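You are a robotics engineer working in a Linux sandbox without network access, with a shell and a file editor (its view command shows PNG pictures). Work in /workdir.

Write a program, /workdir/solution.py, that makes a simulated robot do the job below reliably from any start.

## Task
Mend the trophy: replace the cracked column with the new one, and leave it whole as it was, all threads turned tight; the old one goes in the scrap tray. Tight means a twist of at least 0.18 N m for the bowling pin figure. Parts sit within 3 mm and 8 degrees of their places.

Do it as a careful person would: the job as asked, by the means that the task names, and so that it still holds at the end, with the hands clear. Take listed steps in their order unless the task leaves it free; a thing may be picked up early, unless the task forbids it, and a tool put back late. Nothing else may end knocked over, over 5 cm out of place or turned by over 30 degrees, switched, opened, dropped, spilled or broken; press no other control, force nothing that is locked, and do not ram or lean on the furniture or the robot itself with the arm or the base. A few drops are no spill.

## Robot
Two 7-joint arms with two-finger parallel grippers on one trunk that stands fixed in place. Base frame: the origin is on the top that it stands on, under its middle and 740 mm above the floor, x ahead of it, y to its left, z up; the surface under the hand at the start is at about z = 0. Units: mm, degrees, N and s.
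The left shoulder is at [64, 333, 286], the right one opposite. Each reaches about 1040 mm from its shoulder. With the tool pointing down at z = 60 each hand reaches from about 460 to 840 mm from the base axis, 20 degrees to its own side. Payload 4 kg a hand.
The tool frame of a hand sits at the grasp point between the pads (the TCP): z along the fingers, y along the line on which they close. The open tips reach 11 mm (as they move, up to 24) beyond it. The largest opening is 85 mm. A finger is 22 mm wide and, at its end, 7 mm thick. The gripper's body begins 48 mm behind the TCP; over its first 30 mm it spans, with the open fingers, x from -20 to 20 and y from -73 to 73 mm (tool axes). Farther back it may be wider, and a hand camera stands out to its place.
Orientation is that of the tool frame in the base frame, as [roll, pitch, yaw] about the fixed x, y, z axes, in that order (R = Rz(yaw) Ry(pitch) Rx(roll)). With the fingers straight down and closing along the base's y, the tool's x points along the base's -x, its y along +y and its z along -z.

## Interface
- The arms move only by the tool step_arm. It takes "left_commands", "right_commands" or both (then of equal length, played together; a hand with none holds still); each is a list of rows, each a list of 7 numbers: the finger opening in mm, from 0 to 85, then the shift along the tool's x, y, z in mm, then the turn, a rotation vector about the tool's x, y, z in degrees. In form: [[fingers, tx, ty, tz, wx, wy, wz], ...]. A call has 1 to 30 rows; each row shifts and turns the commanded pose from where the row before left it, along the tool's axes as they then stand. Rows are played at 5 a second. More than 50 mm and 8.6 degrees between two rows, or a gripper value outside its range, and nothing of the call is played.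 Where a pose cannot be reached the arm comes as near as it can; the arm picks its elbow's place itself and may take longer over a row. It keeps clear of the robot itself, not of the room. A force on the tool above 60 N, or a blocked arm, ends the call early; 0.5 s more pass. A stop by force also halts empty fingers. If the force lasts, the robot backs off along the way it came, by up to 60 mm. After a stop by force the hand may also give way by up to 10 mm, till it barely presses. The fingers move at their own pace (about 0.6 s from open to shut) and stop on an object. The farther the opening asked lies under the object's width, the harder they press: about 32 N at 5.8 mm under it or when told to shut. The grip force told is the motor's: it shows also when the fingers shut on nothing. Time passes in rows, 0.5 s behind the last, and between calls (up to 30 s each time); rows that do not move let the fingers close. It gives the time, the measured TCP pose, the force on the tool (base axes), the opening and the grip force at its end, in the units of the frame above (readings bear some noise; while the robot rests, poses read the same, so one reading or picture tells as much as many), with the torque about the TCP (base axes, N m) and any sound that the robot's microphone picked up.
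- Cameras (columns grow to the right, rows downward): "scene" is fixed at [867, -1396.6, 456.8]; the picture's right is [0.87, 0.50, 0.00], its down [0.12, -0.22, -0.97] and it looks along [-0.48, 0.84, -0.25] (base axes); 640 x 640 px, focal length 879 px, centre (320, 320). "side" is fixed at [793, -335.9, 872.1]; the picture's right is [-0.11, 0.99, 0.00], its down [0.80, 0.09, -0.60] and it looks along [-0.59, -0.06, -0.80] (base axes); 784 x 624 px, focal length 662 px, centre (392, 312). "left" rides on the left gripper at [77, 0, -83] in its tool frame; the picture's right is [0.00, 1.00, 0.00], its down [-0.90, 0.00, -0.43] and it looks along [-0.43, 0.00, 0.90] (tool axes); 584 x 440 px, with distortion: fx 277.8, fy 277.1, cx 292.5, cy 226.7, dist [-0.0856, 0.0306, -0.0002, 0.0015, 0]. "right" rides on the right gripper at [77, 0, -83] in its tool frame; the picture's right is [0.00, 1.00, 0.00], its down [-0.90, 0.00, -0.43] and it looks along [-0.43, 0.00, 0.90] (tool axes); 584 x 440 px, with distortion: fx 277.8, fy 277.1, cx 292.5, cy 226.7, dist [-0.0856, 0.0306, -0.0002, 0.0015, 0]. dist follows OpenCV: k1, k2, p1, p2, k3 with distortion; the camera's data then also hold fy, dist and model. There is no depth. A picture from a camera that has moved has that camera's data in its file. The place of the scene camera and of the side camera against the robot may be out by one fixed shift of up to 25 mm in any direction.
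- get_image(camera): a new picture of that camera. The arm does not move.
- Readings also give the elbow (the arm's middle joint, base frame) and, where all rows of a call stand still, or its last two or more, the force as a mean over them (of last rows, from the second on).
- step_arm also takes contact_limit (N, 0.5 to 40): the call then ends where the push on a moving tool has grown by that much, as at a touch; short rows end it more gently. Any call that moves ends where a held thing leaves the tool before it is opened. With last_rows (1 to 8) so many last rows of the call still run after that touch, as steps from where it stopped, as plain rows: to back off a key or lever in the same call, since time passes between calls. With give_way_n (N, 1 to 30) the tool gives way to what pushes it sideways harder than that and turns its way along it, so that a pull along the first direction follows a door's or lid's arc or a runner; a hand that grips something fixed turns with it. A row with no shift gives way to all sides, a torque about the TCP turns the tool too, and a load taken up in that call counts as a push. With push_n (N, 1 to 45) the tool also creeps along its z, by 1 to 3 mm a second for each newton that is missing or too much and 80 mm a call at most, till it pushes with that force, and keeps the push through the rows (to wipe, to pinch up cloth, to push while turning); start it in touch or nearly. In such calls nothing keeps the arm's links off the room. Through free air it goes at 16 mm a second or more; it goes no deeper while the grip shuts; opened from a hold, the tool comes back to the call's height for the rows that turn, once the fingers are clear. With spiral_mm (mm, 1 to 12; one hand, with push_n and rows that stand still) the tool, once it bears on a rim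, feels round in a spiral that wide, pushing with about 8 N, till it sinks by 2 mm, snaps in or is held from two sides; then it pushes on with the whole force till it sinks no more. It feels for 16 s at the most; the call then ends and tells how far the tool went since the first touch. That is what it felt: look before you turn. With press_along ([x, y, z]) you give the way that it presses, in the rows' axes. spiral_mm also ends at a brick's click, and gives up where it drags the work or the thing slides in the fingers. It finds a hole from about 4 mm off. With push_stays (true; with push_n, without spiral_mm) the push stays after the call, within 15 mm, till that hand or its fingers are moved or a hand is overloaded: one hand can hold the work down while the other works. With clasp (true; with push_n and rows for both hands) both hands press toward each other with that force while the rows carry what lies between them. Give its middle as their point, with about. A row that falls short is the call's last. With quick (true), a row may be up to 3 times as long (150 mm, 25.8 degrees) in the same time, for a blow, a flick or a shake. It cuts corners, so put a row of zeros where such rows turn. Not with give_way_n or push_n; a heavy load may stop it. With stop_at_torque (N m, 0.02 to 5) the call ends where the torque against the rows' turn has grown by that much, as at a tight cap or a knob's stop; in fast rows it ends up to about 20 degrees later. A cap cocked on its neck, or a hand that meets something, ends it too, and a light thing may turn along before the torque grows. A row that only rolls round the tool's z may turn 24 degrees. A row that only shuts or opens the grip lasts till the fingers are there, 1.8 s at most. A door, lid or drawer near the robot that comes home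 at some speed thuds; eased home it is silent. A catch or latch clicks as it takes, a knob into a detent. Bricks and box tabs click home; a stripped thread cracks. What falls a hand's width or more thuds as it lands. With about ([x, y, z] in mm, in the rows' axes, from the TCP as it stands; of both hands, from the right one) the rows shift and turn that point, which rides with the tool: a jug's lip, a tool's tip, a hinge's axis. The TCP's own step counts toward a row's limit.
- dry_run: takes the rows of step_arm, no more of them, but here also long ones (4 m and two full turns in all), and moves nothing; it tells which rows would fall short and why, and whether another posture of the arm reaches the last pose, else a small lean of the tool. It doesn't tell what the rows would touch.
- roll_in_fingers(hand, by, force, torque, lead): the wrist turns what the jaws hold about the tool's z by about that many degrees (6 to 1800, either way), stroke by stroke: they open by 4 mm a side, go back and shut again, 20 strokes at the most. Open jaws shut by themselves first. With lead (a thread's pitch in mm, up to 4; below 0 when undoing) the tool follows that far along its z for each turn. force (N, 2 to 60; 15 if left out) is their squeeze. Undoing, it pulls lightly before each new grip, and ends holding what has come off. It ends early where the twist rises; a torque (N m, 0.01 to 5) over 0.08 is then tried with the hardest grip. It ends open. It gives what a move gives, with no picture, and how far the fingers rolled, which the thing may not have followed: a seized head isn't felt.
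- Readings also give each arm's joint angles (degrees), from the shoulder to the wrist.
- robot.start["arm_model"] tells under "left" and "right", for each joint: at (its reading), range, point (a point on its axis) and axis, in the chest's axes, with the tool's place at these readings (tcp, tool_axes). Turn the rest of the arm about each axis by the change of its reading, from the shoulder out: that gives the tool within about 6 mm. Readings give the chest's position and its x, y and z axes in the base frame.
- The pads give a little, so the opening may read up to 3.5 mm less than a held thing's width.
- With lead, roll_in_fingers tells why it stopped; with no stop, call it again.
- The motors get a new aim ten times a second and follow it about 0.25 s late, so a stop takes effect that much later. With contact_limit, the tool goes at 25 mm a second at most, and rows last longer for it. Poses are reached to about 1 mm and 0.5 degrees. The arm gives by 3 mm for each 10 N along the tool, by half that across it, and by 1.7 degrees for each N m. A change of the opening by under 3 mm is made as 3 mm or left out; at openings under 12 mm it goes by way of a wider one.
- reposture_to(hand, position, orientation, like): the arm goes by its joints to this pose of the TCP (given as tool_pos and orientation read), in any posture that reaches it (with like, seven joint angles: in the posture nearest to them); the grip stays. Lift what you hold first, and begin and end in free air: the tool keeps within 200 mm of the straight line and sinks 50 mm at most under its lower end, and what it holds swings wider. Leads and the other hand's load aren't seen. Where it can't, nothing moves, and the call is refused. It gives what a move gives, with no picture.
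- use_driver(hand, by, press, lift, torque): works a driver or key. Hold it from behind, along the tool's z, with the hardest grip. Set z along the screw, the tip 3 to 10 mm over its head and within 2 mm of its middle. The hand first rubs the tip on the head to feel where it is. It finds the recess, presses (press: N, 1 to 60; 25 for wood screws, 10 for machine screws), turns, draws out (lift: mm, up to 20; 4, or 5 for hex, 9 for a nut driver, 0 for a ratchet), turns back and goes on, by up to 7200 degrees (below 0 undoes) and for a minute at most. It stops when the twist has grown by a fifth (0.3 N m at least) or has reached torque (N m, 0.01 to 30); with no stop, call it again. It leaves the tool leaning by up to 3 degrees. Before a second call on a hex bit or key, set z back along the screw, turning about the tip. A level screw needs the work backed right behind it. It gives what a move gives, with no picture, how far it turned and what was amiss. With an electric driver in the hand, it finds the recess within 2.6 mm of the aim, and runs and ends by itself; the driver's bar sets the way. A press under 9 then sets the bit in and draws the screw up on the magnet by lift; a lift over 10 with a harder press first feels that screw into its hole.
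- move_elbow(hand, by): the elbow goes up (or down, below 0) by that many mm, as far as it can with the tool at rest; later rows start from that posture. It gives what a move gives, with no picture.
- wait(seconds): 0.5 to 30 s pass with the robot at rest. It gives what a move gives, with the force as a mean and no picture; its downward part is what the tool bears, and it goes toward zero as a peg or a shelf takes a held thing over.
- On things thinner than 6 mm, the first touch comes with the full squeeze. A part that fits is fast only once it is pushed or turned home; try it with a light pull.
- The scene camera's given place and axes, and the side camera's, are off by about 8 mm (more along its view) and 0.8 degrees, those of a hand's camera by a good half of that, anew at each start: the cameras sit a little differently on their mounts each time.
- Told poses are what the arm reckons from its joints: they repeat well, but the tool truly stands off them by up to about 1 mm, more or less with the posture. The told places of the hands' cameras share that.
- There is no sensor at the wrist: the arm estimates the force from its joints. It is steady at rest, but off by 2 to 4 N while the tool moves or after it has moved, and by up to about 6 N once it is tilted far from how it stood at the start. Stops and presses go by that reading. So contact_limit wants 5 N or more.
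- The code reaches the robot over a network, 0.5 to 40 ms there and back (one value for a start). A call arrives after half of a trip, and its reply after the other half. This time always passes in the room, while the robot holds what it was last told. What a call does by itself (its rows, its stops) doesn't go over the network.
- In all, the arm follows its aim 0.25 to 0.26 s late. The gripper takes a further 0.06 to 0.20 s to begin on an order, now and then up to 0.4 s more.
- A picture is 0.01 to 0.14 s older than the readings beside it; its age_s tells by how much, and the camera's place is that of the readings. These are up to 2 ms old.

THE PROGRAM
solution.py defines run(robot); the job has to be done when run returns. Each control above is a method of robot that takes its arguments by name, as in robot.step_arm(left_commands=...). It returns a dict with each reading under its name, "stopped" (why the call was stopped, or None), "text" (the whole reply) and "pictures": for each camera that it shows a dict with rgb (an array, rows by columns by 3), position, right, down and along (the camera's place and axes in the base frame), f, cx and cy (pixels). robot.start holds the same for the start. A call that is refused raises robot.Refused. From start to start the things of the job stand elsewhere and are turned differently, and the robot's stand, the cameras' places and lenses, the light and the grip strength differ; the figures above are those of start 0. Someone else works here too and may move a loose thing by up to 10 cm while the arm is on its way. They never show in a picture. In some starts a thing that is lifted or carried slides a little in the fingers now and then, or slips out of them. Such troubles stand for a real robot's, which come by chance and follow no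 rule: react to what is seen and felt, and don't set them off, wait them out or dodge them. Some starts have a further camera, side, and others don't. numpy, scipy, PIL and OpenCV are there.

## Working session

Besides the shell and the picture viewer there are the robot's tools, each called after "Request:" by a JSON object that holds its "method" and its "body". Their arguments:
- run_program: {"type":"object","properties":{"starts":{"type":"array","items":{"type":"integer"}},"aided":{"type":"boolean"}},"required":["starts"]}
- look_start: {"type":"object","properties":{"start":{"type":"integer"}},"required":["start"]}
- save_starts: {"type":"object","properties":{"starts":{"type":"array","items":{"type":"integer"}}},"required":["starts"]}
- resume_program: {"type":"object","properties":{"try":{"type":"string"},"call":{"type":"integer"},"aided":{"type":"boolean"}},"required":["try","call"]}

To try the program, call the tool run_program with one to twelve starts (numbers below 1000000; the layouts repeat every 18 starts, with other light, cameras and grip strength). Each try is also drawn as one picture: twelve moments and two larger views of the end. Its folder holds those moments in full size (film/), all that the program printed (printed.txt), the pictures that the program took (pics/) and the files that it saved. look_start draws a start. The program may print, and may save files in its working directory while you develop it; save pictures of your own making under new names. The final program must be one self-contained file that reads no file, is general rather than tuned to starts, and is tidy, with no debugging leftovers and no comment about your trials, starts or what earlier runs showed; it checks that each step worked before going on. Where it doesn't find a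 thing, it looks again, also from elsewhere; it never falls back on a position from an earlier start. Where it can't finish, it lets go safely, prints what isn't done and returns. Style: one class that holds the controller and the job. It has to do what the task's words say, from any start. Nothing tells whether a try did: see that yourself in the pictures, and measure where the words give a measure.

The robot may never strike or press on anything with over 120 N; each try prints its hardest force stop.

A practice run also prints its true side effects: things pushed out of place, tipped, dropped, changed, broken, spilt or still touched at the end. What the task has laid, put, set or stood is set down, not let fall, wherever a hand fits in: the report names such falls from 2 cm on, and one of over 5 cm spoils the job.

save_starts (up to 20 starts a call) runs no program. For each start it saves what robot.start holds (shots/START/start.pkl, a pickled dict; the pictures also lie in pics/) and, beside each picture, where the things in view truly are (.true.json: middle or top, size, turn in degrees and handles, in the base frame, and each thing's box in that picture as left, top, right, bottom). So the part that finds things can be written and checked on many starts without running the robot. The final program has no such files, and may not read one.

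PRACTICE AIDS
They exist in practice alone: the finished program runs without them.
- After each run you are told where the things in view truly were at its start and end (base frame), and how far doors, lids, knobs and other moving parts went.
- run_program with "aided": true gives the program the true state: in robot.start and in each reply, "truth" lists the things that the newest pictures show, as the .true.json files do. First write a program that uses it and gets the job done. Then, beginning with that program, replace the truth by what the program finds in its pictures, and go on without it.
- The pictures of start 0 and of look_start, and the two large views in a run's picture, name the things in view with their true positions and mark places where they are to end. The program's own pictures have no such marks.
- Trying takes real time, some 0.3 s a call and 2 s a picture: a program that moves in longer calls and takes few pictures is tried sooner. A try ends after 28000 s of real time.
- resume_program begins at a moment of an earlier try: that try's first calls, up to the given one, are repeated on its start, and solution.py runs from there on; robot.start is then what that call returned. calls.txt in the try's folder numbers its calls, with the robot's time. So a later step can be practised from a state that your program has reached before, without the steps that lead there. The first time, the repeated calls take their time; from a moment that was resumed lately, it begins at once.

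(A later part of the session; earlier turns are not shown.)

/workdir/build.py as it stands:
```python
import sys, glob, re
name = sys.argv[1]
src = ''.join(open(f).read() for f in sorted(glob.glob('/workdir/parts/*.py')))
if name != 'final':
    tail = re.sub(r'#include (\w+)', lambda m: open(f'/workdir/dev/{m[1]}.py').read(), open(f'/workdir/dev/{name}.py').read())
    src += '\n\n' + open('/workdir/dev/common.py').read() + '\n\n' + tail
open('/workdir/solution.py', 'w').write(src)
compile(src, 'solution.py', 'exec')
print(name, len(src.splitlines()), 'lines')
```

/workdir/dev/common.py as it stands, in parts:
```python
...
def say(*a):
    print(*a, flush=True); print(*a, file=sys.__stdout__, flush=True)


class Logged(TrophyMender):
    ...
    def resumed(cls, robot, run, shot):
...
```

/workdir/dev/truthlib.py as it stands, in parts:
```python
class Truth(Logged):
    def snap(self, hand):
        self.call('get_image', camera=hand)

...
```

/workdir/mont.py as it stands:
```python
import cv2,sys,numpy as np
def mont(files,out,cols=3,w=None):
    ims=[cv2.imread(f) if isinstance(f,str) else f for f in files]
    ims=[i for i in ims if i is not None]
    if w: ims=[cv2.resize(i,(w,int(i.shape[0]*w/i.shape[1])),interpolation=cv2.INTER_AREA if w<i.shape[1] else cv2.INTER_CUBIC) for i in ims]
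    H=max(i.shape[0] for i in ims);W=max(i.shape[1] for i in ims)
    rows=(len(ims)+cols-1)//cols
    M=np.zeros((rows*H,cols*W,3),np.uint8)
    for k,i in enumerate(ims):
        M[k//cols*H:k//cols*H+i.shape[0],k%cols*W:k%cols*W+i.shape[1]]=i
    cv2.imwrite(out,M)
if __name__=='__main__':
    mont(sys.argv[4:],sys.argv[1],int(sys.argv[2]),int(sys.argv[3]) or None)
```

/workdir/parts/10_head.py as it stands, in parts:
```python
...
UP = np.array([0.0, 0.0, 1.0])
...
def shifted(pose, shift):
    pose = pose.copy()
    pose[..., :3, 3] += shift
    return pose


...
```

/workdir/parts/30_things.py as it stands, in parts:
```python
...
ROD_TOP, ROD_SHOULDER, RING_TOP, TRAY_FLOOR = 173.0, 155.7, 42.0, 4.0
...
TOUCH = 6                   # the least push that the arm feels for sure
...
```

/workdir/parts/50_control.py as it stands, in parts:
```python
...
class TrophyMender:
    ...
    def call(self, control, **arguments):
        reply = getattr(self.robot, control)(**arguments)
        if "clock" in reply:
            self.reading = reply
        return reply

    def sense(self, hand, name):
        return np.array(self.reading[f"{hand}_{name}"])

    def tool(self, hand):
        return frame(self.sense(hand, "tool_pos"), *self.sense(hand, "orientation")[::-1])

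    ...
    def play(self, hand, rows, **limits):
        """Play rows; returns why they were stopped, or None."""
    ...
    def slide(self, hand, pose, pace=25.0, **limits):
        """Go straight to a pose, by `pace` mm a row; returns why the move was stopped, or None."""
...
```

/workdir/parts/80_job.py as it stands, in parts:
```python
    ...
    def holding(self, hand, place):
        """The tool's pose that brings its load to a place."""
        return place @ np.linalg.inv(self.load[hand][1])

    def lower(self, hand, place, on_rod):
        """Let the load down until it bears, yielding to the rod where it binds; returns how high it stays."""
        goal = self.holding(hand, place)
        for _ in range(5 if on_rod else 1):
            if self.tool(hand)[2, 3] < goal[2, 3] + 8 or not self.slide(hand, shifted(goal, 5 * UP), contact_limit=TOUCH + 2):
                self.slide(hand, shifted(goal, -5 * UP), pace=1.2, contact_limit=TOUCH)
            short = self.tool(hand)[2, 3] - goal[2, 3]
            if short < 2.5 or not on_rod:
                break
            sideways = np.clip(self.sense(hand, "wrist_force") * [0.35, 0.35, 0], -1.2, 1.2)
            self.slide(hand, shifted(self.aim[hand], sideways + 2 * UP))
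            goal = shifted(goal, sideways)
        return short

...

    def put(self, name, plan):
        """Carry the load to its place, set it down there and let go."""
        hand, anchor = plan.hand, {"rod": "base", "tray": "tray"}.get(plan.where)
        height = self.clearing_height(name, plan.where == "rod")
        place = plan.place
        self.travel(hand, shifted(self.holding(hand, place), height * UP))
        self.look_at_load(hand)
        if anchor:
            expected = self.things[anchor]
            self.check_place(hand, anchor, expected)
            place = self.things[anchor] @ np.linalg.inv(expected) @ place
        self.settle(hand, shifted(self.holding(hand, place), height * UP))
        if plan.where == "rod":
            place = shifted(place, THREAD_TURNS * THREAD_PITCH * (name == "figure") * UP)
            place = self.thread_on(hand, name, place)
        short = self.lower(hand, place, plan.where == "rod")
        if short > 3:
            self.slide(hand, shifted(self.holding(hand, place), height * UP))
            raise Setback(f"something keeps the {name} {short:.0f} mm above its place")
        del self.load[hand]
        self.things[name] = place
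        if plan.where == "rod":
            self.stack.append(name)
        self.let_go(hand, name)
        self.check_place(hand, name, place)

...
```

```bash
cd /workdir; grep -n "PLAN new column rod" -A70 runs/016_start31/log.txt | cut -c1-220 | head -110; cat dev/exp_insert.py
```

```text
167:PLAN new column rod right -30 rod [205. 183.  42.]
168-  #171 step_a r n1  t285/614 [161.8 -41.8 131.6] st [-24.6 -30.1] F [-2.1  3.6 -0.6] Mz -0.18 gap 60.7 0.0 elb 16 
169-  #173 step_a r n8  t287/616 [ -2.  136.2 127.4] st [-74.4 -29.9] F [-3.2  0.3  0.9] Mz -0.21 gap 60.7 0.0 elb 12 
170-  #174 get_im r n0  v040
171-  #175 step_a r n3 contact_limit=8 t290/621 [ -0.9 136.   62.2] st [-74.2 -29.9] F [-2.5  1.5  1.7] Mz -0.14 gap 60.7 0.0 elb 9 
172-  #176 get_im r n0  v041
173-  #177 step_a r n1  t292/624 [ -0.8 136.2  62.4] st [-74.2 -29.9] F [-2.5  1.4  2. ] Mz -0.13 gap 42.1 34.0 elb 9 
174-  #178 step_a r n6 contact_limit=6 t293/626 [ -0.9 135.9  70.6] st [-74.2 -29.9] F [-2.7  3.  -0.6] Mz 0.06 gap 42.1 34.1 elb 9 
175-  #179 step_a r n3 contact_limit=8 t296/631 [ -0.4 135.8 128.3] st [-74.2 -29.9] F [ 0.1 -0.1 -1.2] Mz -0.46 gap 42.1 34.1 elb 12 
176-  #181 step_a r n12  t299/636 [208.8 183.  263.5] st [-67.  -30.2] F [-1.6  0.7 -0.8] Mz -0.32 gap 42.1 33.4 elb 20 
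177-  #182 get_im r n0  v042
178-   in hand new column True off [1.1 0.5 0.7] tilt 0
179-  #183 get_im r n0  v043
180-  #184 step_a r n1 contact_limit=8 t301/641 [208.7 183.3 238.8] st [-67.  -30.2] F [-2.4 -1.4  0.2] Mz -0.58 gap 42.1 33.9 elb 21 
181-  #185 step_a r n7 contact_limit=6 t303/643 [209.  183.2 230.9] st [-66.9 -30.1] F [-2.  -0.6  0.9] Mz -0.41 gap 42.1 33.9 elb 21 
182-  #186 step_a r n1 contact_limit=8 t304/644 [208.9 183.2 221.2] st [-66.9 -29.7] F [-0.7  0.2 -0.4] Mz -0.36 gap 42.1 33.7 elb 22 
183-  #187 step_a r n7 contact_limit=6 t306/647 [208.7 183.4 217.7] st [-66.9 -29.7] F [-0.3  0.1 -1.2] Mz -0.32 gap 42.1 33.7 elb 21 {'stopped': "stopped in row 7 (right hand): the force on the tool changed by as much a
184-  #188 step_a r n1  t306/648 [209.2 183.6 221.7] st [-66.9 -30.2] F [ 0.6  1.1 -3.5] Mz -0.29 gap 42.1 34.0 elb 21 
185-  #189 step_a r n1 contact_limit=8 t307/650 [209.7 183.8 221.6] st [-66.8 -30.3] F [-0.7  0.9 -3. ] Mz -0.3 gap 42.1 33.7 elb 21 
186-  #190 step_a r n7 contact_limit=6 t309/653 [209.5 183.7 218. ] st [-66.9 -30.3] F [-2.2 -0.1 -1. ] Mz -0.27 gap 42.1 33.7 elb 20 {'stopped': "stopped in row 6 (right hand): the force on the tool changed by as much a
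187-  #191 step_a r n1  t309/655 [209.8 183.1 220.3] st [-66.8 -30. ] F [-4.   1.5 -2.9] Mz -0.15 gap 42.1 33.3 elb 21 
188-  #192 step_a r n1 contact_limit=8 t310/657 [209.6 183.5 220.8] st [-66.8 -30. ] F [-4.2 -1.  -2.8] Mz -0.14 gap 42.1 33.7 elb 21 
189-  #193 step_a r n7 contact_limit=6 t312/661 [209.4 183.9 218. ] st [-66.9 -30. ] F [-4.2  0.9  0. ] Mz -0.04 gap 42.1 34.2 elb 20 {'stopped': "stopped in row 7 (right hand): the force on the tool changed by as much a
190-  #194 step_a r n1  t313/663 [209.2 184.2 220.7] st [-66.3 -29.8] F [-3.2 -0.3 -1. ] Mz -0.21 gap 42.1 33.8 elb 21 
191-  #195 step_a r n1 contact_limit=8 t313/664 [209.  184.3 220.9] st [-66.4 -29.7] F [-1.7 -0.6 -1.4] Mz -0.2 gap 42.1 33.5 elb 21 
192-  #196 step_a r n7 contact_limit=6 t315/668 [208.8 184.6 218.2] st [-66.9 -29.7] F [-1.8 -0.2  0.7] Mz -0.32 gap 42.1 33.7 elb 20 {'stopped': "stopped in row 7 (right hand): the force on the tool changed by as much a
193-  #197 step_a r n1  t316/669 [208.4 184.2 220.7] st [-67.  -30.1] F [-0.8  1.6 -0.5] Mz -0.07 gap 42.1 33.8 elb 21 
194-  #198 step_a r n1 contact_limit=8 t317/671 [208.3 183.9 221.4] st [-67.  -30.2] F [-1.   2.  -0.1] Mz -0.07 gap 42.1 34.0 elb 19 
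195-  #199 step_a r n7 contact_limit=6 t319/674 [207.7 183.7 217.9] st [-67.  -30.2] F [-2.3  1.8  1.7] Mz -0.14 gap 42.1 34.0 elb 19 {'stopped': "stopped in row 7 (right hand): the force on the tool changed by as much a
196-  #200 step_a r n1  t320/676 [207.5 182.9 221.1] st [-66.8 -29.8] F [-1.3 -0.8  0.1] Mz -0.3 gap 42.1 33.8 elb 20 
197-  #201 step_a r n1 contact_limit=8 t320/677 [208.7 182.3 221.2] st [-66.6 -29.9] F [-1.4  0.6 -0.3] Mz -0.3 gap 42.1 33.3 elb 20 
198-  #202 step_a r n7 contact_limit=6 t322/680 [208.8 182.4 217.8] st [-66.6 -29.9] F [-1.8 -0.4  2.7] Mz -0.26 gap 42.1 33.5 elb 21 {'stopped': "stopped in row 7 (right hand): the force on the tool changed by as much a
199-  #203 step_a r n1  t323/682 [208.7 182.4 221.5] st [-66.6 -29.9] F [-0.2 -0.2  1.1] Mz -0.43 gap 42.1 33.6 elb 20 
200-  #204 step_a r n1 contact_limit=8 t324/683 [209.6 182.9 221.5] st [-67.  -30.1] F [-1.   0.   0.8] Mz -0.39 gap 42.1 34.1 elb 20 
201-  #205 step_a r n7 contact_limit=6 t326/688 [209.6 183.  218. ] st [-67.  -30.3] F [ 0.4 -0.4  2.7] Mz -0.47 gap 42.1 34.1 elb 19 {'stopped': "stopped in row 7 (right hand): the force on the tool changed by as much a
202-  #206 step_a r n1  t327/689 [209.6 183.2 221.2] st [-66.3 -29.9] F [-0.4  1.4  1.7] Mz -0.46 gap 42.1 33.4 elb 19 
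203-  #207 step_a r n1 contact_limit=8 t327/691 [210.1 183.3 221.3] st [-66.3 -30.1] F [-1.5 -0.1  2.4] Mz -0.47 gap 42.1 33.8 elb 19 
204-  #208 step_a r n7 contact_limit=6 t329/695 [209.8 183.3 218. ] st [-66.6 -30.2] F [-3.   0.1  1.9] Mz -0.31 gap 42.1 33.1 elb 19 {'stopped': "stopped in row 7 (right hand): the force on the tool changed by as much a
205-  #209 step_a r n1  t330/697 [212.  183.3 220.6] st [-66.6 -30. ] F [-3.4 -0.5 -0.8] Mz -0.34 gap 42.1 33.9 elb 19 
206-  #210 step_a r n1 contact_limit=8 t331/698 [211.8 183.6 220.7] st [-66.7 -30. ] F [-3.8 -1.1 -0.8] Mz -0.25 gap 42.1 34.0 elb 19 
207-  #211 step_a r n7 contact_limit=6 t332/702 [210.1 184.  218. ] st [-66.8 -29.8] F [-4.6 -0.5  0.8] Mz -0.3 gap 42.1 33.6 elb 19 {'stopped': "stopped in row 7 (right hand): the force on the tool changed by as much as
208-  #212 step_a r n1  t333/703 [211.6 184.2 220.3] st [-66.6 -30.2] F [-4.9 -0.9 -1.1] Mz -0.39 gap 42.1 33.6 elb 18 
209-  #213 step_a r n1 contact_limit=8 t334/705 [210.4 185.  221. ] st [-66.8 -30.2] F [-5.1 -2.4 -1.6] Mz -0.39 gap 42.1 33.8 elb 19 
210-  #214 step_a r n7 contact_limit=6 t336/708 [210.1 184.3 217.7] st [-66.7 -30.1] F [-5.2 -4.2 -0.5] Mz -0.5 gap 42.1 33.1 elb 18 {'stopped': "stopped in row 7 (right hand): the force on the tool changed by as much as
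211-  #215 step_a r n1  t336/710 [210.2 186.3 220.3] st [-66.7 -30. ] F [-3.  -4.3 -2. ] Mz -0.65 gap 42.1 34.0 elb 19 
212-  #216 step_a r n1 contact_limit=8 t337/711 [209.6 185.5 220.8] st [-66.9 -29.8] F [-2.2 -4.6 -1.9] Mz -0.5 gap 42.1 33.3 elb 18 
213-  #217 step_a r n7 contact_limit=6 t339/714 [209.4 185.5 218.2] st [-66.9 -29.8] F [-3.6 -3.5 -0.1] Mz -0.22 gap 42.1 33.7 elb 18 {'stopped': "stopped in row 7 (right hand): the force on the tool changed by as much a
214-  #218 step_a r n1  t340/716 [209.2 185.4 219.6] st [-67.1 -29.7] F [-0.8 -3.7 -2.6] Mz -0.42 gap 42.1 34.2 elb 18 
215-  #219 step_a r n1 contact_limit=8 t341/718 [208.5 184.3 220.1] st [-67.1 -29.5] F [ 0.  -3.6 -2.3] Mz -0.41 gap 42.1 33.4 elb 19 
216-  #220 step_a r n7 contact_limit=6 t342/721 [209.1 184.3 218. ] st [-66.9 -29.5] F [-1.9 -1.  -0.6] Mz -0.46 gap 42.1 33.5 elb 18 {'stopped': "stopped in row 7 (right hand): the force on the tool changed by as much a
217-  #221 step_a r n1  t343/722 [208.5 184.5 221.1] st [-67.  -29.7] F [ 0.6 -2.3 -0.9] Mz -0.63 gap 42.1 33.6 elb 18 
218-  #222 step_a r n1 contact_limit=8 t344/724 [207.3 184.2 221.3] st [-67.1 -29.6] F [ 1.7 -0.1 -1.3] Mz -0.56 gap 42.1 33.7 elb 18 
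219-  #223 step_a r n7 contact_limit=6 t346/728 [207.6 183.6 218. ] st [-67.  -29.7] F [0.1 0.3 0.2] Mz -0.3 gap 42.1 33.6 elb 18 {'stopped': "stopped in row 7 (right hand): the force on the tool changed by as much as wa
220-  #224 step_a r n1  t347/730 [206.1 183.9 221.7] st [-67.  -30.1] F [ 2.6 -0.1 -0.1] Mz -0.23 gap 42.1 34.1 elb 17 
221-  #225 step_a r n1 contact_limit=8 t348/732 [207.  183.  221.4] st [-66.9 -30. ] F [3.3 2.9 0. ] Mz -0.28 gap 42.1 33.8 elb 17 
222-  #226 step_a r n7 contact_limit=6 t350/736 [207.3 182.9 218. ] st [-66.9 -29.8] F [2.5 1.2 1. ] Mz -0.23 gap 42.1 33.3 elb 18 {'stopped': "stopped in row 7 (right hand): the force on the tool changed by as much as w
223-  #227 step_a r n1  t350/738 [206.3 182.6 221. ] st [-67.2 -30. ] F [ 2.9  3.4 -0.4] Mz -0.3 gap 42.1 33.6 elb 17 
224-  #228 step_a r n1 contact_limit=8 t351/740 [207.3 181.7 221.7] st [-67.1 -30. ] F [ 1.7  3.3 -1.8] Mz -0.31 gap 42.1 33.7 elb 17 
225-  #229 step_a r n7 contact_limit=6 t353/743 [207.3 182.5 218.1] st [-67.1 -30.2] F [2.9 3.6 0.9] Mz -0.4 gap 42.1 33.2 elb 17 {'stopped': "stopped in row 6 (right hand): the force on the tool changed by as much as wa
226-  #230 step_a r n1  t354/744 [207.5 180.3 221. ] st [-66.9 -30.3] F [ 0.9  3.8 -1.2] Mz -0.41 gap 42.1 33.1 elb 17 
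227-  #231 step_a r n1 contact_limit=8 t354/746 [207.9 180.9 222. ] st [-66.8 -30.4] F [-0.4  4.7 -1.1] Mz -0.31 gap 42.1 33.5 elb 16 
228-  #232 step_a r n7 contact_limit=6 t356/749 [208.7 181.9 218.1] st [-66.8 -30.5] F [-0.7  5.8  3.8] Mz -0.15 gap 42.1 33.9 elb 17 
229-  #233 step_a r n1  t357/751 [207.8 180.9 218.5] st [-66.6 -30. ] F [-1.4  4.8  0.3] Mz -0.17 gap 42.1 33.8 elb 16 
230-  #234 step_a r n1 contact_limit=8 t358/752 [210.1 181.4 219.4] st [-66.4 -30.1] F [-2.9  3.4 -0.8] Mz -0.31 gap 42.1 33.4 elb 16 
231-  #235 step_a r n7 contact_limit=6 t359/756 [208.8 182.5 217.9] st [-66.4 -30.4] F [0.3 1.5 1. ] Mz -0.14 gap 42.1 33.2 elb 16 {'stopped': "stopped in row 6 (right hand): the force on the tool changed by as much as w
232-  #236 step_a r n1  t360/758 [209.6 182.4 220.8] st [-66.8 -30.2] F [-1.9  3.   0.2] Mz -0.2 gap 42.1 33.9 elb 16 
233-  #237 step_a r n2  t361/760 [211.  181.8 263.5] st [-66.6 -29.8] F [ 0.3  1.7 -0.9] Mz -0.39 gap 42.1 33.7 elb 13 
234-Trying again: the new column does not go over the rod.
235:PLAN new column rod right -30 rod [205. 183.  42.]
236-  #239 step_a r n2  t362/761 [209.7 183.3 263.6] st [-66.9 -29.9] F [-1.   0.9 -0.4] Mz -0.43 gap 42.1 34.1 elb 14 
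237-  #240 get_im r n0  v044
238-   in hand new column True off [0.1 0.2 0.6] tilt 0
239-  #241 get_im r n0  v045
240-  #242 step_a r n1 contact_limit=8 t364/766 [209.3 183.3 238.8] st [-66.9 -29.9] F [-2.5  0.2 -0.2] Mz -0.25 gap 42.1 34.0 elb 14 
241-  #243 step_a r n7 contact_limit=6 t366/768 [209.3 183.3 230.7] st [-66.9 -29.9] F [-3.1 -1.5 -0.2] Mz -0.43 gap 42.1 33.8 elb 15 
242-  #244 step_a r n1 contact_limit=8 t366/770 [209.3 183.4 221.1] st [-66.9 -29.9] F [-1.2 -2.3 -0.4] Mz -0.48 gap 42.1 33.7 elb 15 
243-  #245 step_a r n7 contact_limit=6 t368/774 [209.3 183.2 217.9] st [-66.8 -29.9] F [-0.8 -2.   0.4] Mz -0.36 gap 42.1 33.4 elb 14 {'stopped': "stopped in row 7 (right hand): the force on the tool changed by as much a
244-  #246 step_a r n1  t369/776 [209.2 183.9 221.6] st [-66.9 -29.9] F [-2.9 -0.8 -2. ] Mz -0.46 gap 42.1 33.2 elb 14 
245-  #247 step_a r n1 contact_limit=8 t370/777 [209.5 183.9 221.6] st [-66.9 -30.1] F [-4.4 -1.  -1.4] Mz -0.44 gap 42.1 33.7 elb 14 
246-  #248 step_a r n7 contact_limit=6 t372/782 [209.7 183.6 217.9] st [-66.9 -30.3] F [-3.3 -1.1  0.5] Mz -0.41 gap 42.1 33.7 elb 15 {'stopped': "stopped in row 7 (right hand): the force on the tool changed by as much a
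247-  #249 step_a r n1  t373/783 [209.5 183.4 220.4] st [-66.3 -30. ] F [-4.4 -1.1 -1.8] Mz -0.42 gap 42.1 33.8 elb 14 
248-  #250 step_a r n1 contact_limit=8 t373/784 [210.  183.7 221.4] st [-66.3 -30.1] F [-4.3 -1.5 -0.1] Mz -0.25 gap 42.1 33.5 elb 13 
249-  #251 step_a r n7 contact_limit=6 t375/788 [209.9 184.3 217.9] st [-66.8 -30.3] F [-3.3 -2.   0.3] Mz -0.17 gap 42.1 34.3 elb 13 {'stopped': "stopped in row 6 (right hand): the force on the tool changed by as much a
250-  #252 step_a r n1  t376/789 [208.9 184.2 220.4] st [-66.8 -29.8] F [-2.5 -3.2 -1.1] Mz -0.32 gap 42.1 33.9 elb 14 
251-  #253 step_a r n1 contact_limit=8 t376/791 [208.6 184.4 221.2] st [-67.  -29.5] F [ 0.  -3.2 -1. ] Mz -0.25 gap 42.1 33.7 elb 14 
252-  #254 step_a r n7 contact_limit=6 t379/795 [208.1 184.2 218. ] st [-66.9 -29.6] F [-1.3 -2.   0.1] Mz -0.3 gap 42.1 33.7 elb 13 {'stopped': "stopped in row 7 (right hand): the force on the tool changed by as much as
253-  #255 step_a r n1  t379/796 [208.6 184.6 221. ] st [-67.  -30.1] F [-1.7 -3.  -1.4] Mz -0.36 gap 42.1 33.7 elb 13 
254-  #256 step_a r n1 contact_limit=8 t380/798 [208.  184.2 221.3] st [-67. -30.] F [ 0.  -2.3 -1. ] Mz -0.44 gap 42.1 33.8 elb 13 
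255-  #257 step_a r n7 contact_limit=6 t382/801 [207.7 183.7 217.8] st [-66.9 -30.1] F [ 0.2 -0.3  0.2] Mz -0.39 gap 42.1 34.1 elb 13 {'stopped': "stopped in row 7 (right hand): the force on the tool changed by as much a
256-  #258 step_a r n1  t383/803 [207.7 183.5 221.3] st [-67.  -30.1] F [ 0.3  0.9 -1.5] Mz -0.34 gap 42.1 33.4 elb 13 
257-  #259 step_a r n1 contact_limit=8 t383/804 [208.6 182.2 221.5] st [-66.8 -30.1] F [-0.3  0.6 -1.4] Mz -0.43 gap 42.1 33.9 elb 13 
258-  #260 step_a r n7 contact_limit=6 t385/807 [209.1 182.2 217.7] st [-66.8 -30.1] F [-0.4  0.4 -0.7] Mz -0.19 gap 42.1 34.4 elb 13 {'stopped': "stopped in row 7 (right hand): the force on the tool changed by as much a
259-  #261 step_a r n1  t386/809 [208.9 182.8 221.1] st [-66.9 -29.6] F [-1.6  1.1 -1.6] Mz -0.26 gap 42.1 33.7 elb 13 
260-  #262 step_a r n1 contact_limit=8 t387/810 [209.  183.1 222.6] st [-66.8 -29.8] F [-2.2  0.8  0. ] Mz -0.33 gap 42.1 33.9 elb 13 
261-  #263 step_a r n7 contact_limit=6 t389/814 [209.3 183.1 217.9] st [-66.8 -29.8] F [-1.6  0.3  0.3] Mz -0.43 gap 42.1 33.9 elb 13 {'stopped': "stopped in row 7 (right hand): the force on the tool changed by as much a
262-  #264 step_a r n1  t390/815 [209.5 182.7 220.7] st [-66.8 -30.4] F [-2.5  1.1 -1.8] Mz -0.41 gap 42.1 33.4 elb 13 
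263-  #265 step_a r n1 contact_limit=8 t390/817 [210.2 183.2 221.9] st [-66.7 -30.6] F [-5.2  0.7 -0.3] Mz -0.31 gap 42.1 33.7 elb 12 
264-  #266 step_a r n7 contact_limit=6 t392/820 [210.  183.6 217.8] st [-66.7 -30.3] F [-4.6 -0.1 -0.1] Mz -0.36 gap 42.1 34.1 elb 13 {'stopped': "stopped in row 7 (right hand): the force on the tool changed by as much a
265-  #267 step_a r n1  t393/821 [211.8 182.9 220.6] st [-66.3 -30. ] F [-4.9 -0.5 -0.2] Mz -0.36 gap 42.1 33.3 elb 12 
266-  #268 step_a r n1 contact_limit=8 t394/822 [211.3 183.4 220.6] st [-66.4 -30.1] F [-4.8 -2.  -0.7] Mz -0.36 gap 42.1 33.4 elb 12 
267-  #269 step_a r n7 contact_limit=6 t396/826 [210.3 184.  217.7] st [-66.8 -30.3] F [-3.5  0.1  0.3] Mz -0.26 gap 42.1 34.1 elb 12 {'stopped': "stopped in row 7 (right hand): the force on the tool changed by as much a
268-  #270 step_a r n1  t397/828 [211.1 184.  220.4] st [-66.7 -29.7] F [-3.5 -1.6 -1.5] Mz -0.33 gap 42.1 33.8 elb 13 
269-  #271 step_a r n1 contact_limit=8 t397/829 [210.2 185.  220.4] st [-66.8 -29.6] F [-3.1 -1.6 -2. ] Mz -0.25 gap 42.1 33.7 elb 12 
270-  #272 step_a r n7 contact_limit=6 t399/833 [210.2 184.6 217.9] st [-66.7 -29.9] F [-2.9 -2.6  0.6] Mz -0.38 gap 42.1 34.0 elb 12 {'stopped': "stopped in row 6 (right hand): the force on the tool changed by as much a
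271-  #273 step_a r n1  t400/834 [209.9 186.  220.6] st [-66.8 -29.6] F [-2.3 -2.5 -1.4] Mz -0.32 gap 42.1 33.6 elb 12 
272-  #274 step_a r n1 contact_limit=8 t400/836 [210.2 185.5 220.7] st [-66.8 -29.6] F [-2.3 -2.9 -1.7] Mz -0.25 gap 42.1 34.2 elb 12 
273-  #275 step_a r n7 contact_limit=6 t402/839 [209.8 184.7 217.9] st [-66.9 -29.6] F [-0.1 -3.2  0. ] Mz -0.15 gap 42.1 33.6 elb 12 {'stopped': "stopped in row 7 (right hand): the force on the tool changed by as much a
274-  #276 step_a r n1  t403/840 [209.2 186.6 220.9] st [-67.2 -29.7] F [ 1.7 -3.  -2.9] Mz -0.25 gap 42.1 33.7 elb 12 
275-  #277 step_a r n1 contact_limit=8 t404/842 [208.3 185.2 220.7] st [-67.2 -29.7] F [ 2.5 -2.3 -2.1] Mz -0.11 gap 42.1 33.5 elb 12 
276-  #278 step_a r n7 contact_limit=6 t406/845 [208.7 184.5 217.5] st [-66.9 -29.6] F [-1.  -0.3 -1.9] Mz -0.25 gap 42.1 34.0 elb 11 {'stopped': "stopped in row 7 (right hand): the force on the tool changed by as much a
#include truthlib
def run(robot):
    m = Truth.resumed(robot, '011_start15', 41); hand = 'right'
    say(m.load.keys(), m.stack, m.tool(hand)[:3, 3])
    over = frame([288, -285, 173 + 86.1], heading(m.tool(hand)[:3, 0]), 0, 180)
    for off in [(0, 0), (0, 0), (1, 0), (2, 0), (3, 0), (-1, 0), (-2, 0), (-3, 0), (0, 1), (0, 2), (0, 3), (0, -1), (0, -2), (0, -3)]:
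        aim = shifted(over, [*off, 0])
        m.slide(hand, shifted(aim, 4 * UP))
        st = m.slide(hand, shifted(aim, -5 * UP), pace=1.2, contact_limit=6)
        a = m.tool(hand)[:3, 3] - over[:3, 3]
        if not st: st = m.slide(hand, shifted(aim, -45 * UP), pace=3, contact_limit=8)
        m.snap(hand)
        say(off, 'first', a, 'then', m.tool(hand)[:3, 3] - over[:3, 3], bool(st), m.sense(hand, 'wrist_force'), m.raw['base']['centre'], m.raw['new column']['centre'], m.raw['new column']['tilt'])
        m.slide(hand, shifted(aim, 4 * UP))
```

```bash
cd /workdir; cat vs.py off.py; ls runs; ls shots | head -50; cat shots/0/*.true.json | head -60
```

```text
"""python3 vs.py out cols width run:shot[,shot..] ...   montage of logged views"""
import sys,pickle,cv2,numpy as np
from mont import mont
ims=[]
for a in sys.argv[4:]:
    run,shots=a.split(':')
    for s in shots.split(','):
        d=pickle.load(open(f'runs/{run}/v{int(s):03d}.pkl','rb')); im=cv2.imdecode(d['pic']['rgb'],1)[...,::-1].copy()
        cv2.putText(im,f'{run[-7:]}:{s}',(4,16),0,0.55,(0,255,255),2); ims.append(im)
mont(ims,sys.argv[1],int(sys.argv[2]),int(sys.argv[3]) or None)
"""Offline access to the program with a pickled state."""
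import sys, pickle, json, glob, time, numpy as np
np.set_printoptions(precision=1, suppress=True, linewidth=180)
exec(''.join(open(f).read() for f in sorted(glob.glob('/workdir/parts/*.py'))))
class R: pass
def state(run, shot):
    r=R(); r.start=pickle.load(open(f'/workdir/runs/{run}/start.pkl','rb')); d=pickle.load(open(f'/workdir/runs/{run}/v{shot:03d}.pkl','rb'))
    r.start={**r.start,**d['read']}; m=TrophyMender(r)
    m.things,m.stack,m.load,m.opening=d['things'],d['stack'],d['load'],d['opening']
    return m,d
def stand(m):
    yaw = heading(m.things['leaflet'][:3, 0])
    T = frame([-50, -230, 0], 90) if yaw > 0 else frame([280, 170, 0], -90) if m.things['base'][1, 3] > 50 else frame([325, -325, 0], -45)
    m.wall = (-T[:3, 1], -T[:3, 1] @ T[:3, 3] - 390)
002_start0
004_start6
005_start6
006_start6
007_start6
008_start6
009_start6
010_start10
010_start2
010_start6
010_start7
011_start15
012_start15
013_start15
014_start19
014_start22
014_start25
014_start27
015_start20
015_start21
015_start23
015_start24
015_start26
015_start27
015_start28
015_start29
016_start30
016_start31
016_start32
016_start33
016_start34
016_start35
016_start36
016_start37
016_start38
016_start39
016_start41
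016_start42
0
1
10
11
12
13
14
15
16
17
18
19
2
20
21
22
23
24
25
26
27
28
29
3
30
31
32
33
34
35
4
5
6
7
8
9cat: 'shots/0/*.true.json': No such file or directory
```

```bash
cd /workdir; cat > dev/exp_spiral.py <<'EOF'
#include truthlib
def run(robot):
    m = Truth.resumed(robot, '016_start31', 43); hand = 'right'
    say(m.load.keys(), m.stack, m.tool(hand)[:3, 3])
    start = m.tool(hand)
    def report(tag, r=None):
        m.snap(hand)
        say(tag, m.tool(hand)[:3, 3], m.sense(hand, 'orientation'), m.sense(hand, 'wrist_force'), m.raw['base']['centre'], m.raw['new column']['centre'], m.raw['new column']['tilt'], m.reading['clock'])
        if r: say('    ', r['stopped'], '|', {k: v for k, v in r.items() if not k.startswith(('left_', 'right_', 'chest')) and k not in ('text', 'pictures', 'truth', 'clock', 'stopped')})
    down = (start[:3, :3].T @ -UP).tolist()
    for off in [(0, 0), (0, 0), (1.5, 0), (0, 1.5), (-1.5, 0), (0, -1.5)]:
        m.slide(hand, shifted(start, [*off, 240 - start[2, 3]]))
        m.slide(hand, shifted(start, [*off, 222 - start[2, 3]]), contact_limit=8)
        report(f'before {off}')
        r = m.call('step_arm', right_commands=[[0, 0, 0, 0, 0, 0, 0]] * 2, push_n=8, spiral_mm=3, press_along=down)
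        m.aim[hand] = m.tool(hand)
        report('after', r)
        here = m.tool(hand)
        m.slide(hand, shifted(here, (240 - here[2, 3]) * UP))
EOF
python3 build.py exp_spiral; sed -n 180,190p runs/016_start31/calls.txt | cut -c1-200
```

```text
exp_spiral 1036 lines
180 296.1 s dry_run
181 299.1 s step_arm
182 299.1 s get_image
183 299.1 s get_image
184 300.6 s step_arm
185 302.6 s step_arm
186 303.6 s step_arm
187 305.6 s step_arm
188 306.3 s step_arm
189 307.0 s step_arm
190 308.7 s step_arm
```

Request:
{"method": "resume_program", "body": {"try": "016_start31", "call": 186, "aided": true}}

```text
start 31: the program ran to its end; ended at 390 s after 37 calls; force stops 0; side effects: bt column is still touched; picture: runs/017_start31/film.png
truly, at the start (base frame, mm): trophy base middle [204.0, 183.0, 86.0], turned -99.0 degrees; column ring middle [204.0, 183.0, 38.0], turned -99.0 degrees; column middle [-4.0, 135.0, 38.0], turned -157.0 degrees; marble tier middle [204.0, 183.0, 125.0], turned -99.0 degrees; trophy riser middle [204.0, 183.0, 147.0], turned -99.0 degrees; bowling pin figure middle [204.0, 183.0, 207.0], turned -99.0 degrees; cracked column middle [204.0, 183.0, 79.0], turned -99.0 degrees; scrap tray top [159.0, -44.0, 4.0], turned -59.0 degrees; trophy leaflet middle [449.0, 217.0, 133.0], turned -109.0 degrees; scrap tray middle [159.0, -44.0, 18.0], turned -59.0 degrees
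truly, at the end (base frame, mm): trophy base middle [205.0, 183.0, 86.0], turned -98.0 degrees; column ring middle [205.0, 183.0, 38.0], turned -98.0 degrees; column middle [206.0, 183.0, 215.0], turned -173.0 degrees; marble tier middle [405.0, -104.0, 8.0], turned -150.0 degrees; trophy riser middle [230.0, 346.0, 14.0], turned -90.0 degrees; bowling pin figure middle [330.0, 521.0, 46.0], turned -35.0 degrees; cracked column middle [160.0, -43.0, 42.0], turned -59.0 degrees; scrap tray top [159.0, -44.0, 4.0], turned -59.0 degrees; trophy leaflet middle [449.0, 217.0, 133.0], turned -109.0 degrees; scrap tray middle [159.0, -44.0, 18.0], turned -59.0 degrees
dict_keys(['right']) [] [209.  183.5 221.5]
before (0, 0) [208.6 183.2 221.4] [-179.6   29.7    7.2] [ 0.2 -0.6 -2.5] [205.0, 183.0, 86.0] [205.0, 183.0, 197.0] 1 306.6
after [208.8 183.3 142.2] [-179.5   29.7    7.2] [-1.5 -0.5  1.1] [205.0, 183.0, 86.0] [206.0, 183.0, 117.0] 1 319.1
     None | {"right joints allow a turn about the tool's z of": [150.0, -270.0]}
before (0, 0) [208.9 183.5 221.8] [-179.7   29.8    7.2] [ 0.2 -0.9 -0.2] [205.0, 183.0, 86.0] [206.0, 184.0, 197.0] 0 322.4
after [208.9 183.5 142.2] [-179.7   29.8    7.2] [-2.4 -0.8  0.1] [205.0, 183.0, 86.0] [206.0, 183.0, 117.0] 0 335.0
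     None | {"right joints allow a turn about the tool's z of": [150.0, -270.0]}
before (1.5, 0) [210.6 183.3 234.9] [-179.7   29.8    7.1] [-0.8 -0.8 -0.3] [205.0, 183.0, 86.0] [207.0, 183.0, 210.0] 0 338.3
after [207.8 182.7 155. ] [-178.8   29.2    7.5] [ 0.   1.1 -1.1] [205.0, 183.0, 86.0] [205.0, 183.0, 130.0] 1 350.2
     None | {"right joints allow a turn about the tool's z of": [150.0, -270.0], 'the right tool went since the first touch': [-2.6, -0.6, -79.9]}
before (0, 1.5) [209.6 185.1 235. ] [-179.5   29.8    7.1] [-0.6 -0.3  0.7] [205.0, 183.0, 86.0] [207.0, 185.0, 210.0] 0 353.5
after [206.8 183.1 218. ] [-179.1   29.1    7.6] [1.6 2.4 2.1] [205.0, 183.0, 86.0] [204.0, 183.0, 193.0] 1 359.9
     stopped in row 2 (right hand): it sank and bears again, or is held from two sides; the commanded pose is now the measured one | {"right joints allow a turn about the tool's z of": [140.0, -270.0], 'the right tool went since the first touch': [-2.9, -1.9, -17.0], 'stopped in row 2 (right hand)': 'it sank and bears again, or is held from two sides; the commanded pose is now the measured one'}
before (-1.5, 0) [207.8 183.5 221.3] [-179.6   29.6    6.8] [-0.5  0.8 -0.4] [205.0, 183.0, 86.0] [204.0, 183.0, 196.0] 1 362.6
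after [207.7 183.3 141.4] [-179.6   29.6    6.8] [-0.8  0.2 -0.8] [205.0, 183.0, 86.0] [204.0, 183.0, 117.0] 1 375.2
     None | {"right joints allow a turn about the tool's z of": [150.0, -270.0]}
before (0, -1.5) [208.7 182.3 222.3] [-179.5   29.6    7.3] [-1.3 -0.3 -1.5] [205.0, 183.0, 86.0] [206.0, 182.0, 197.0] 1 378.6
after [208.3 183.5 142.8] [-179.4   29.7    7.4] [ 0.1 -0.9 -0.9] [205.0, 183.0, 86.0] [205.0, 183.0, 118.0] 1 388.6
     None | {"right joints allow a turn about the tool's z of": [150.0, -270.0], 'the right tool went since the first touch': [-0.7, 1.2, -75.3]}
```

```bash
cd /workdir
python3 - <<'EOF'
import re
p='/workdir/parts/80_job.py'; s=open(p).read()
a=s.index('    def lower(self'); b=s.index('    def put(self')
s=s[:a]+'''    def lower(self, hand, goal):
        """Go down to a pose and gently a little beyond; returns how far above it the hand stays."""
        if self.tool(hand)[2, 3] < goal[2, 3] + 7 or not self.slide(hand, shifted(goal, 4 * UP), contact_limit=TOUCH + 2):
            self.slide(hand, shifted(goal, -5 * UP), pace=1.2, contact_limit=TOUCH)
        return self.tool(hand)[2, 3] - goal[2, 3]

    def thread_on(self, hand, place):
        """Let the load down the rod, feeling for the hole wherever it bears; returns how high it stays."""
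        seat = place[2, 3]
        goal = self.holding(hand, place)
        for level in [level for level in (ROD_TOP, ROD_SHOULDER) if level > seat] + [seat]:
            passed = 2.5 if level == seat else -3.3
            for tries in range(4):
                step = shifted(goal, (level - seat) * UP)
                if self.tool(hand)[2, 3] - step[2, 3] < min(passed, 0) or self.lower(hand, step) < passed:
                    break
                if tries == 3:
                    return self.tool(hand)[2, 3] - goal[2, 3]
                self.play(hand, [[0] * 7] * 2, push_n=8, spiral_mm=3 + tries, press_along=(-goal[2, :3]).tolist())
                self.aim[hand] = self.tool(hand)
                goal = shifted(goal, (self.tool(hand)[:3, 3] - goal[:3, 3]) * [1, 1, 0])
        return self.tool(hand)[2, 3] - goal[2, 3]

'''+s[b:]
s=s.replace('''            place = self.thread_on(hand, name, place)
        short = self.lower(hand, place, plan.where == "rod")
''','''        short = self.thread_on(hand, place) if plan.where == "rod" else self.lower(hand, self.holding(hand, place))
''')
open(p,'w').write(s)
EOF
python3 vs.py /tmp/a.png 3 584 016_start31:1,2,3,4,5,6,7,8,9
```

```text
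(no output)
```

View /tmp/a.png

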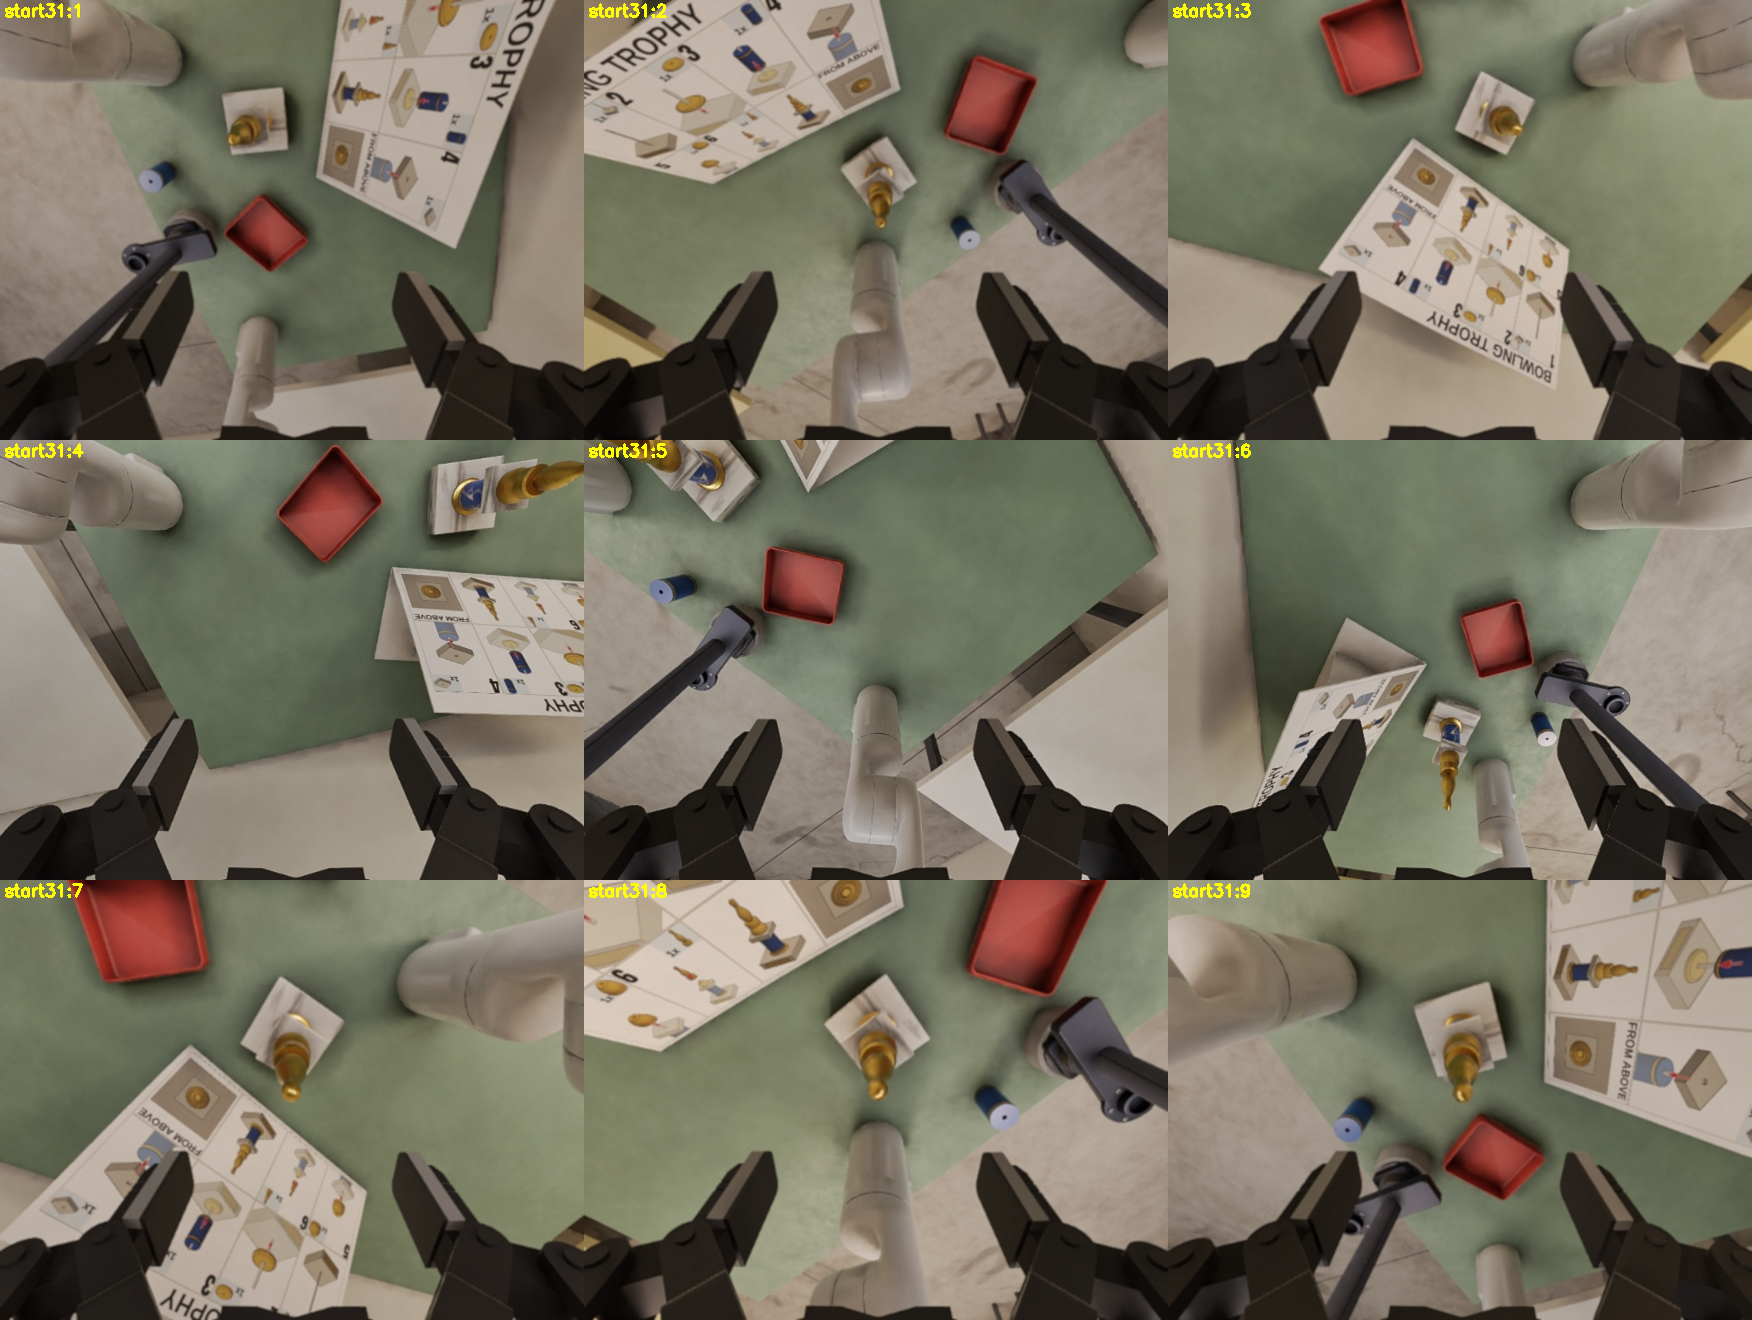

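```bash
cd /workdir; python3 - <<'EOF'
import pickle,glob
for f in sorted(glob.glob('runs/016_start32/v*.pkl')):
    d=pickle.load(open(f,'rb')); print(f[-7:-4], d['cam'], d['where'][-4:-1], [v[0] for v in d['load'].values()], d['stack'][-1:], end=' | ')
EOF
python3 vs.py /tmp/a.png 4 480 016_start32:10,11,12,22,23,24,25,26,27,28,29,30,31,32,33,34
```

```text
001 left ['run', 'mend', 'survey'] [] ['figure'] | 002 left ['run', 'mend', 'survey'] [] ['figure'] | 003 left ['run', 'mend', 'survey'] [] ['figure'] | 004 right ['run', 'mend', 'survey'] [] ['figure'] | 005 right ['run', 'mend', 'survey'] [] ['figure'] | 006 right ['run', 'mend', 'survey'] [] ['figure'] | 007 right ['begin_screwing', 'begin_with', 'calibrate'] [] ['figure'] | 008 right ['begin_screwing', 'begin_with', 'calibrate'] [] ['figure'] | 009 right ['begin_screwing', 'begin_with', 'calibrate'] [] ['figure'] | 010 right ['reach_for', 'check_place', 'look'] [] ['figure'] | 011 right ['reach_for', 'check_place', 'look'] [] ['figure'] | 012 right ['regrip', 'check_place', 'look'] [] ['figure'] | 013 right ['regrip', 'check_place', 'look'] [] ['figure'] | 014 right ['regrip', 'check_place', 'look'] [] ['figure'] | 015 right ['regrip', 'check_place', 'look'] [] ['figure'] | 016 right ['regrip', 'check_place', 'look'] [] ['figure'] | 017 right ['regrip', 'check_place', 'look'] [] ['figure'] | 018 right ['regrip', 'check_place', 'look'] [] ['figure'] | 019 right ['regrip', 'check_place', 'look'] [] ['figure'] | 020 right ['regrip', 'check_place', 'look'] [] ['figure'] | 021 right ['regrip', 'check_place', 'look'] [] ['figure'] | 022 right ['move', 'put', 'look_at_load'] ['figure'] ['riser'] | 023 right ['put', 'check_place', 'look'] [] ['riser'] | 024 right ['reach_for', 'check_place', 'look'] [] ['riser'] | 025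 right ['reach_for', 'check_place', 'look'] [] ['riser'] | 026 right ['move', 'put', 'look_at_load'] ['riser'] ['tier'] | 027 right ['put', 'check_place', 'look'] [] ['tier'] | 028 right ['reach_for', 'check_place', 'look'] [] ['tier'] | 029 right ['reach_for', 'check_place', 'look'] [] ['tier'] | 030 right ['move', 'put', 'look_at_load'] ['tier'] ['cracked column'] | 031 right ['put', 'check_place', 'look'] [] ['cracked column'] | 032 right ['reach_for', 'check_place', 'look'] [] ['cracked column'] | 033 right ['reach_for', 'check_place', 'look'] [] ['cracked column'] | 034 right ['move', 'put', 'look_at_load'] ['cracked column'] [] | 035 right ['put', 'check_place', 'look'] ['cracked column'] [] | 036 right ['put', 'check_place', 'look'] [] [] | 037 right ['reach_for', 'check_place', 'look'] [] [] | 038 right ['reach_for', 'check_place', 'look'] [] [] | 039 right ['move', 'put', 'look_at_load'] ['new column'] [] | 040 right ['put', 'check_place', 'look'] ['new column'] [] | 041 right ['put', 'check_place', 'look'] [] ['new column'] | 042 right ['reach_for', 'check_place', 'look'] [] ['new column'] | 043 right ['reach_for', 'check_place', 'look'] [] ['new column'] | 044 right ['move', 'put', 'look_at_load'] ['tier'] ['new column'] | 045 right ['put', 'check_place', 'look'] ['tier'] ['new column'] | 046 right ['put', 'check_place', 'look'] [] ['tier'] | 047 right ['reach_for', 'check_place', 'look'] [] ['tier'] | 048 right ['reach_for', 'check_place', 'look'] [] ['tier'] | 049 right ['move', 'put', 'look_at_load'] ['riser'] ['tier'] | 050 right ['put', 'check_place', 'look'] ['riser'] ['tier'] | 051 right ['put', 'check_place', 'look'] [] ['riser'] | 052 right ['reach_for', 'check_place', 'look'] [] ['riser'] | 053 right ['reach_for', 'check_place', 'look'] [] ['riser']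 | 054 right ['move', 'put', 'look_at_load'] ['figure'] ['riser'] | 055 right ['put', 'check_place', 'look'] ['figure'] ['riser'] | 056 right ['put', 'check_place', 'look'] [] ['figure'] | 057 right ['reach_for', 'check_place', 'look'] [] ['figure'] | 058 right ['reach_for', 'check_place', 'look'] [] ['figure'] | 059 right ['regrip', 'check_place', 'look'] [] ['figure'] | 060 right ['regrip', 'check_place', 'look'] [] ['figure'] | 061 right ['regrip', 'check_place', 'look'] [] ['figure'] | 062 right ['regrip', 'check_place', 'look'] [] ['figure'] | 063 right ['regrip', 'check_place', 'look'] [] ['figure'] | 064 right ['regrip', 'check_place', 'look'] [] ['figure'] | 065 right ['regrip', 'check_place', 'look'] [] ['figure'] | 066 right ['regrip', 'check_place', 'look'] [] ['figure'] | 067 right ['regrip', 'check_place', 'look'] [] ['figure'] | 068 right ['regrip', 'check_place', 'look'] [] ['figure'] | 069 right ['regrip', 'check_place', 'look'] [] ['figure'] | 070 right ['regrip', 'check_place', 'look'] [] ['figure'] | 071 right ['regrip', 'check_place', 'look'] [] ['figure'] | 072 right ['regrip', 'check_place', 'look'] [] ['figure'] | 073 scene ['_run_code', '<module>', 'run'] [] ['figure'] | 
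```

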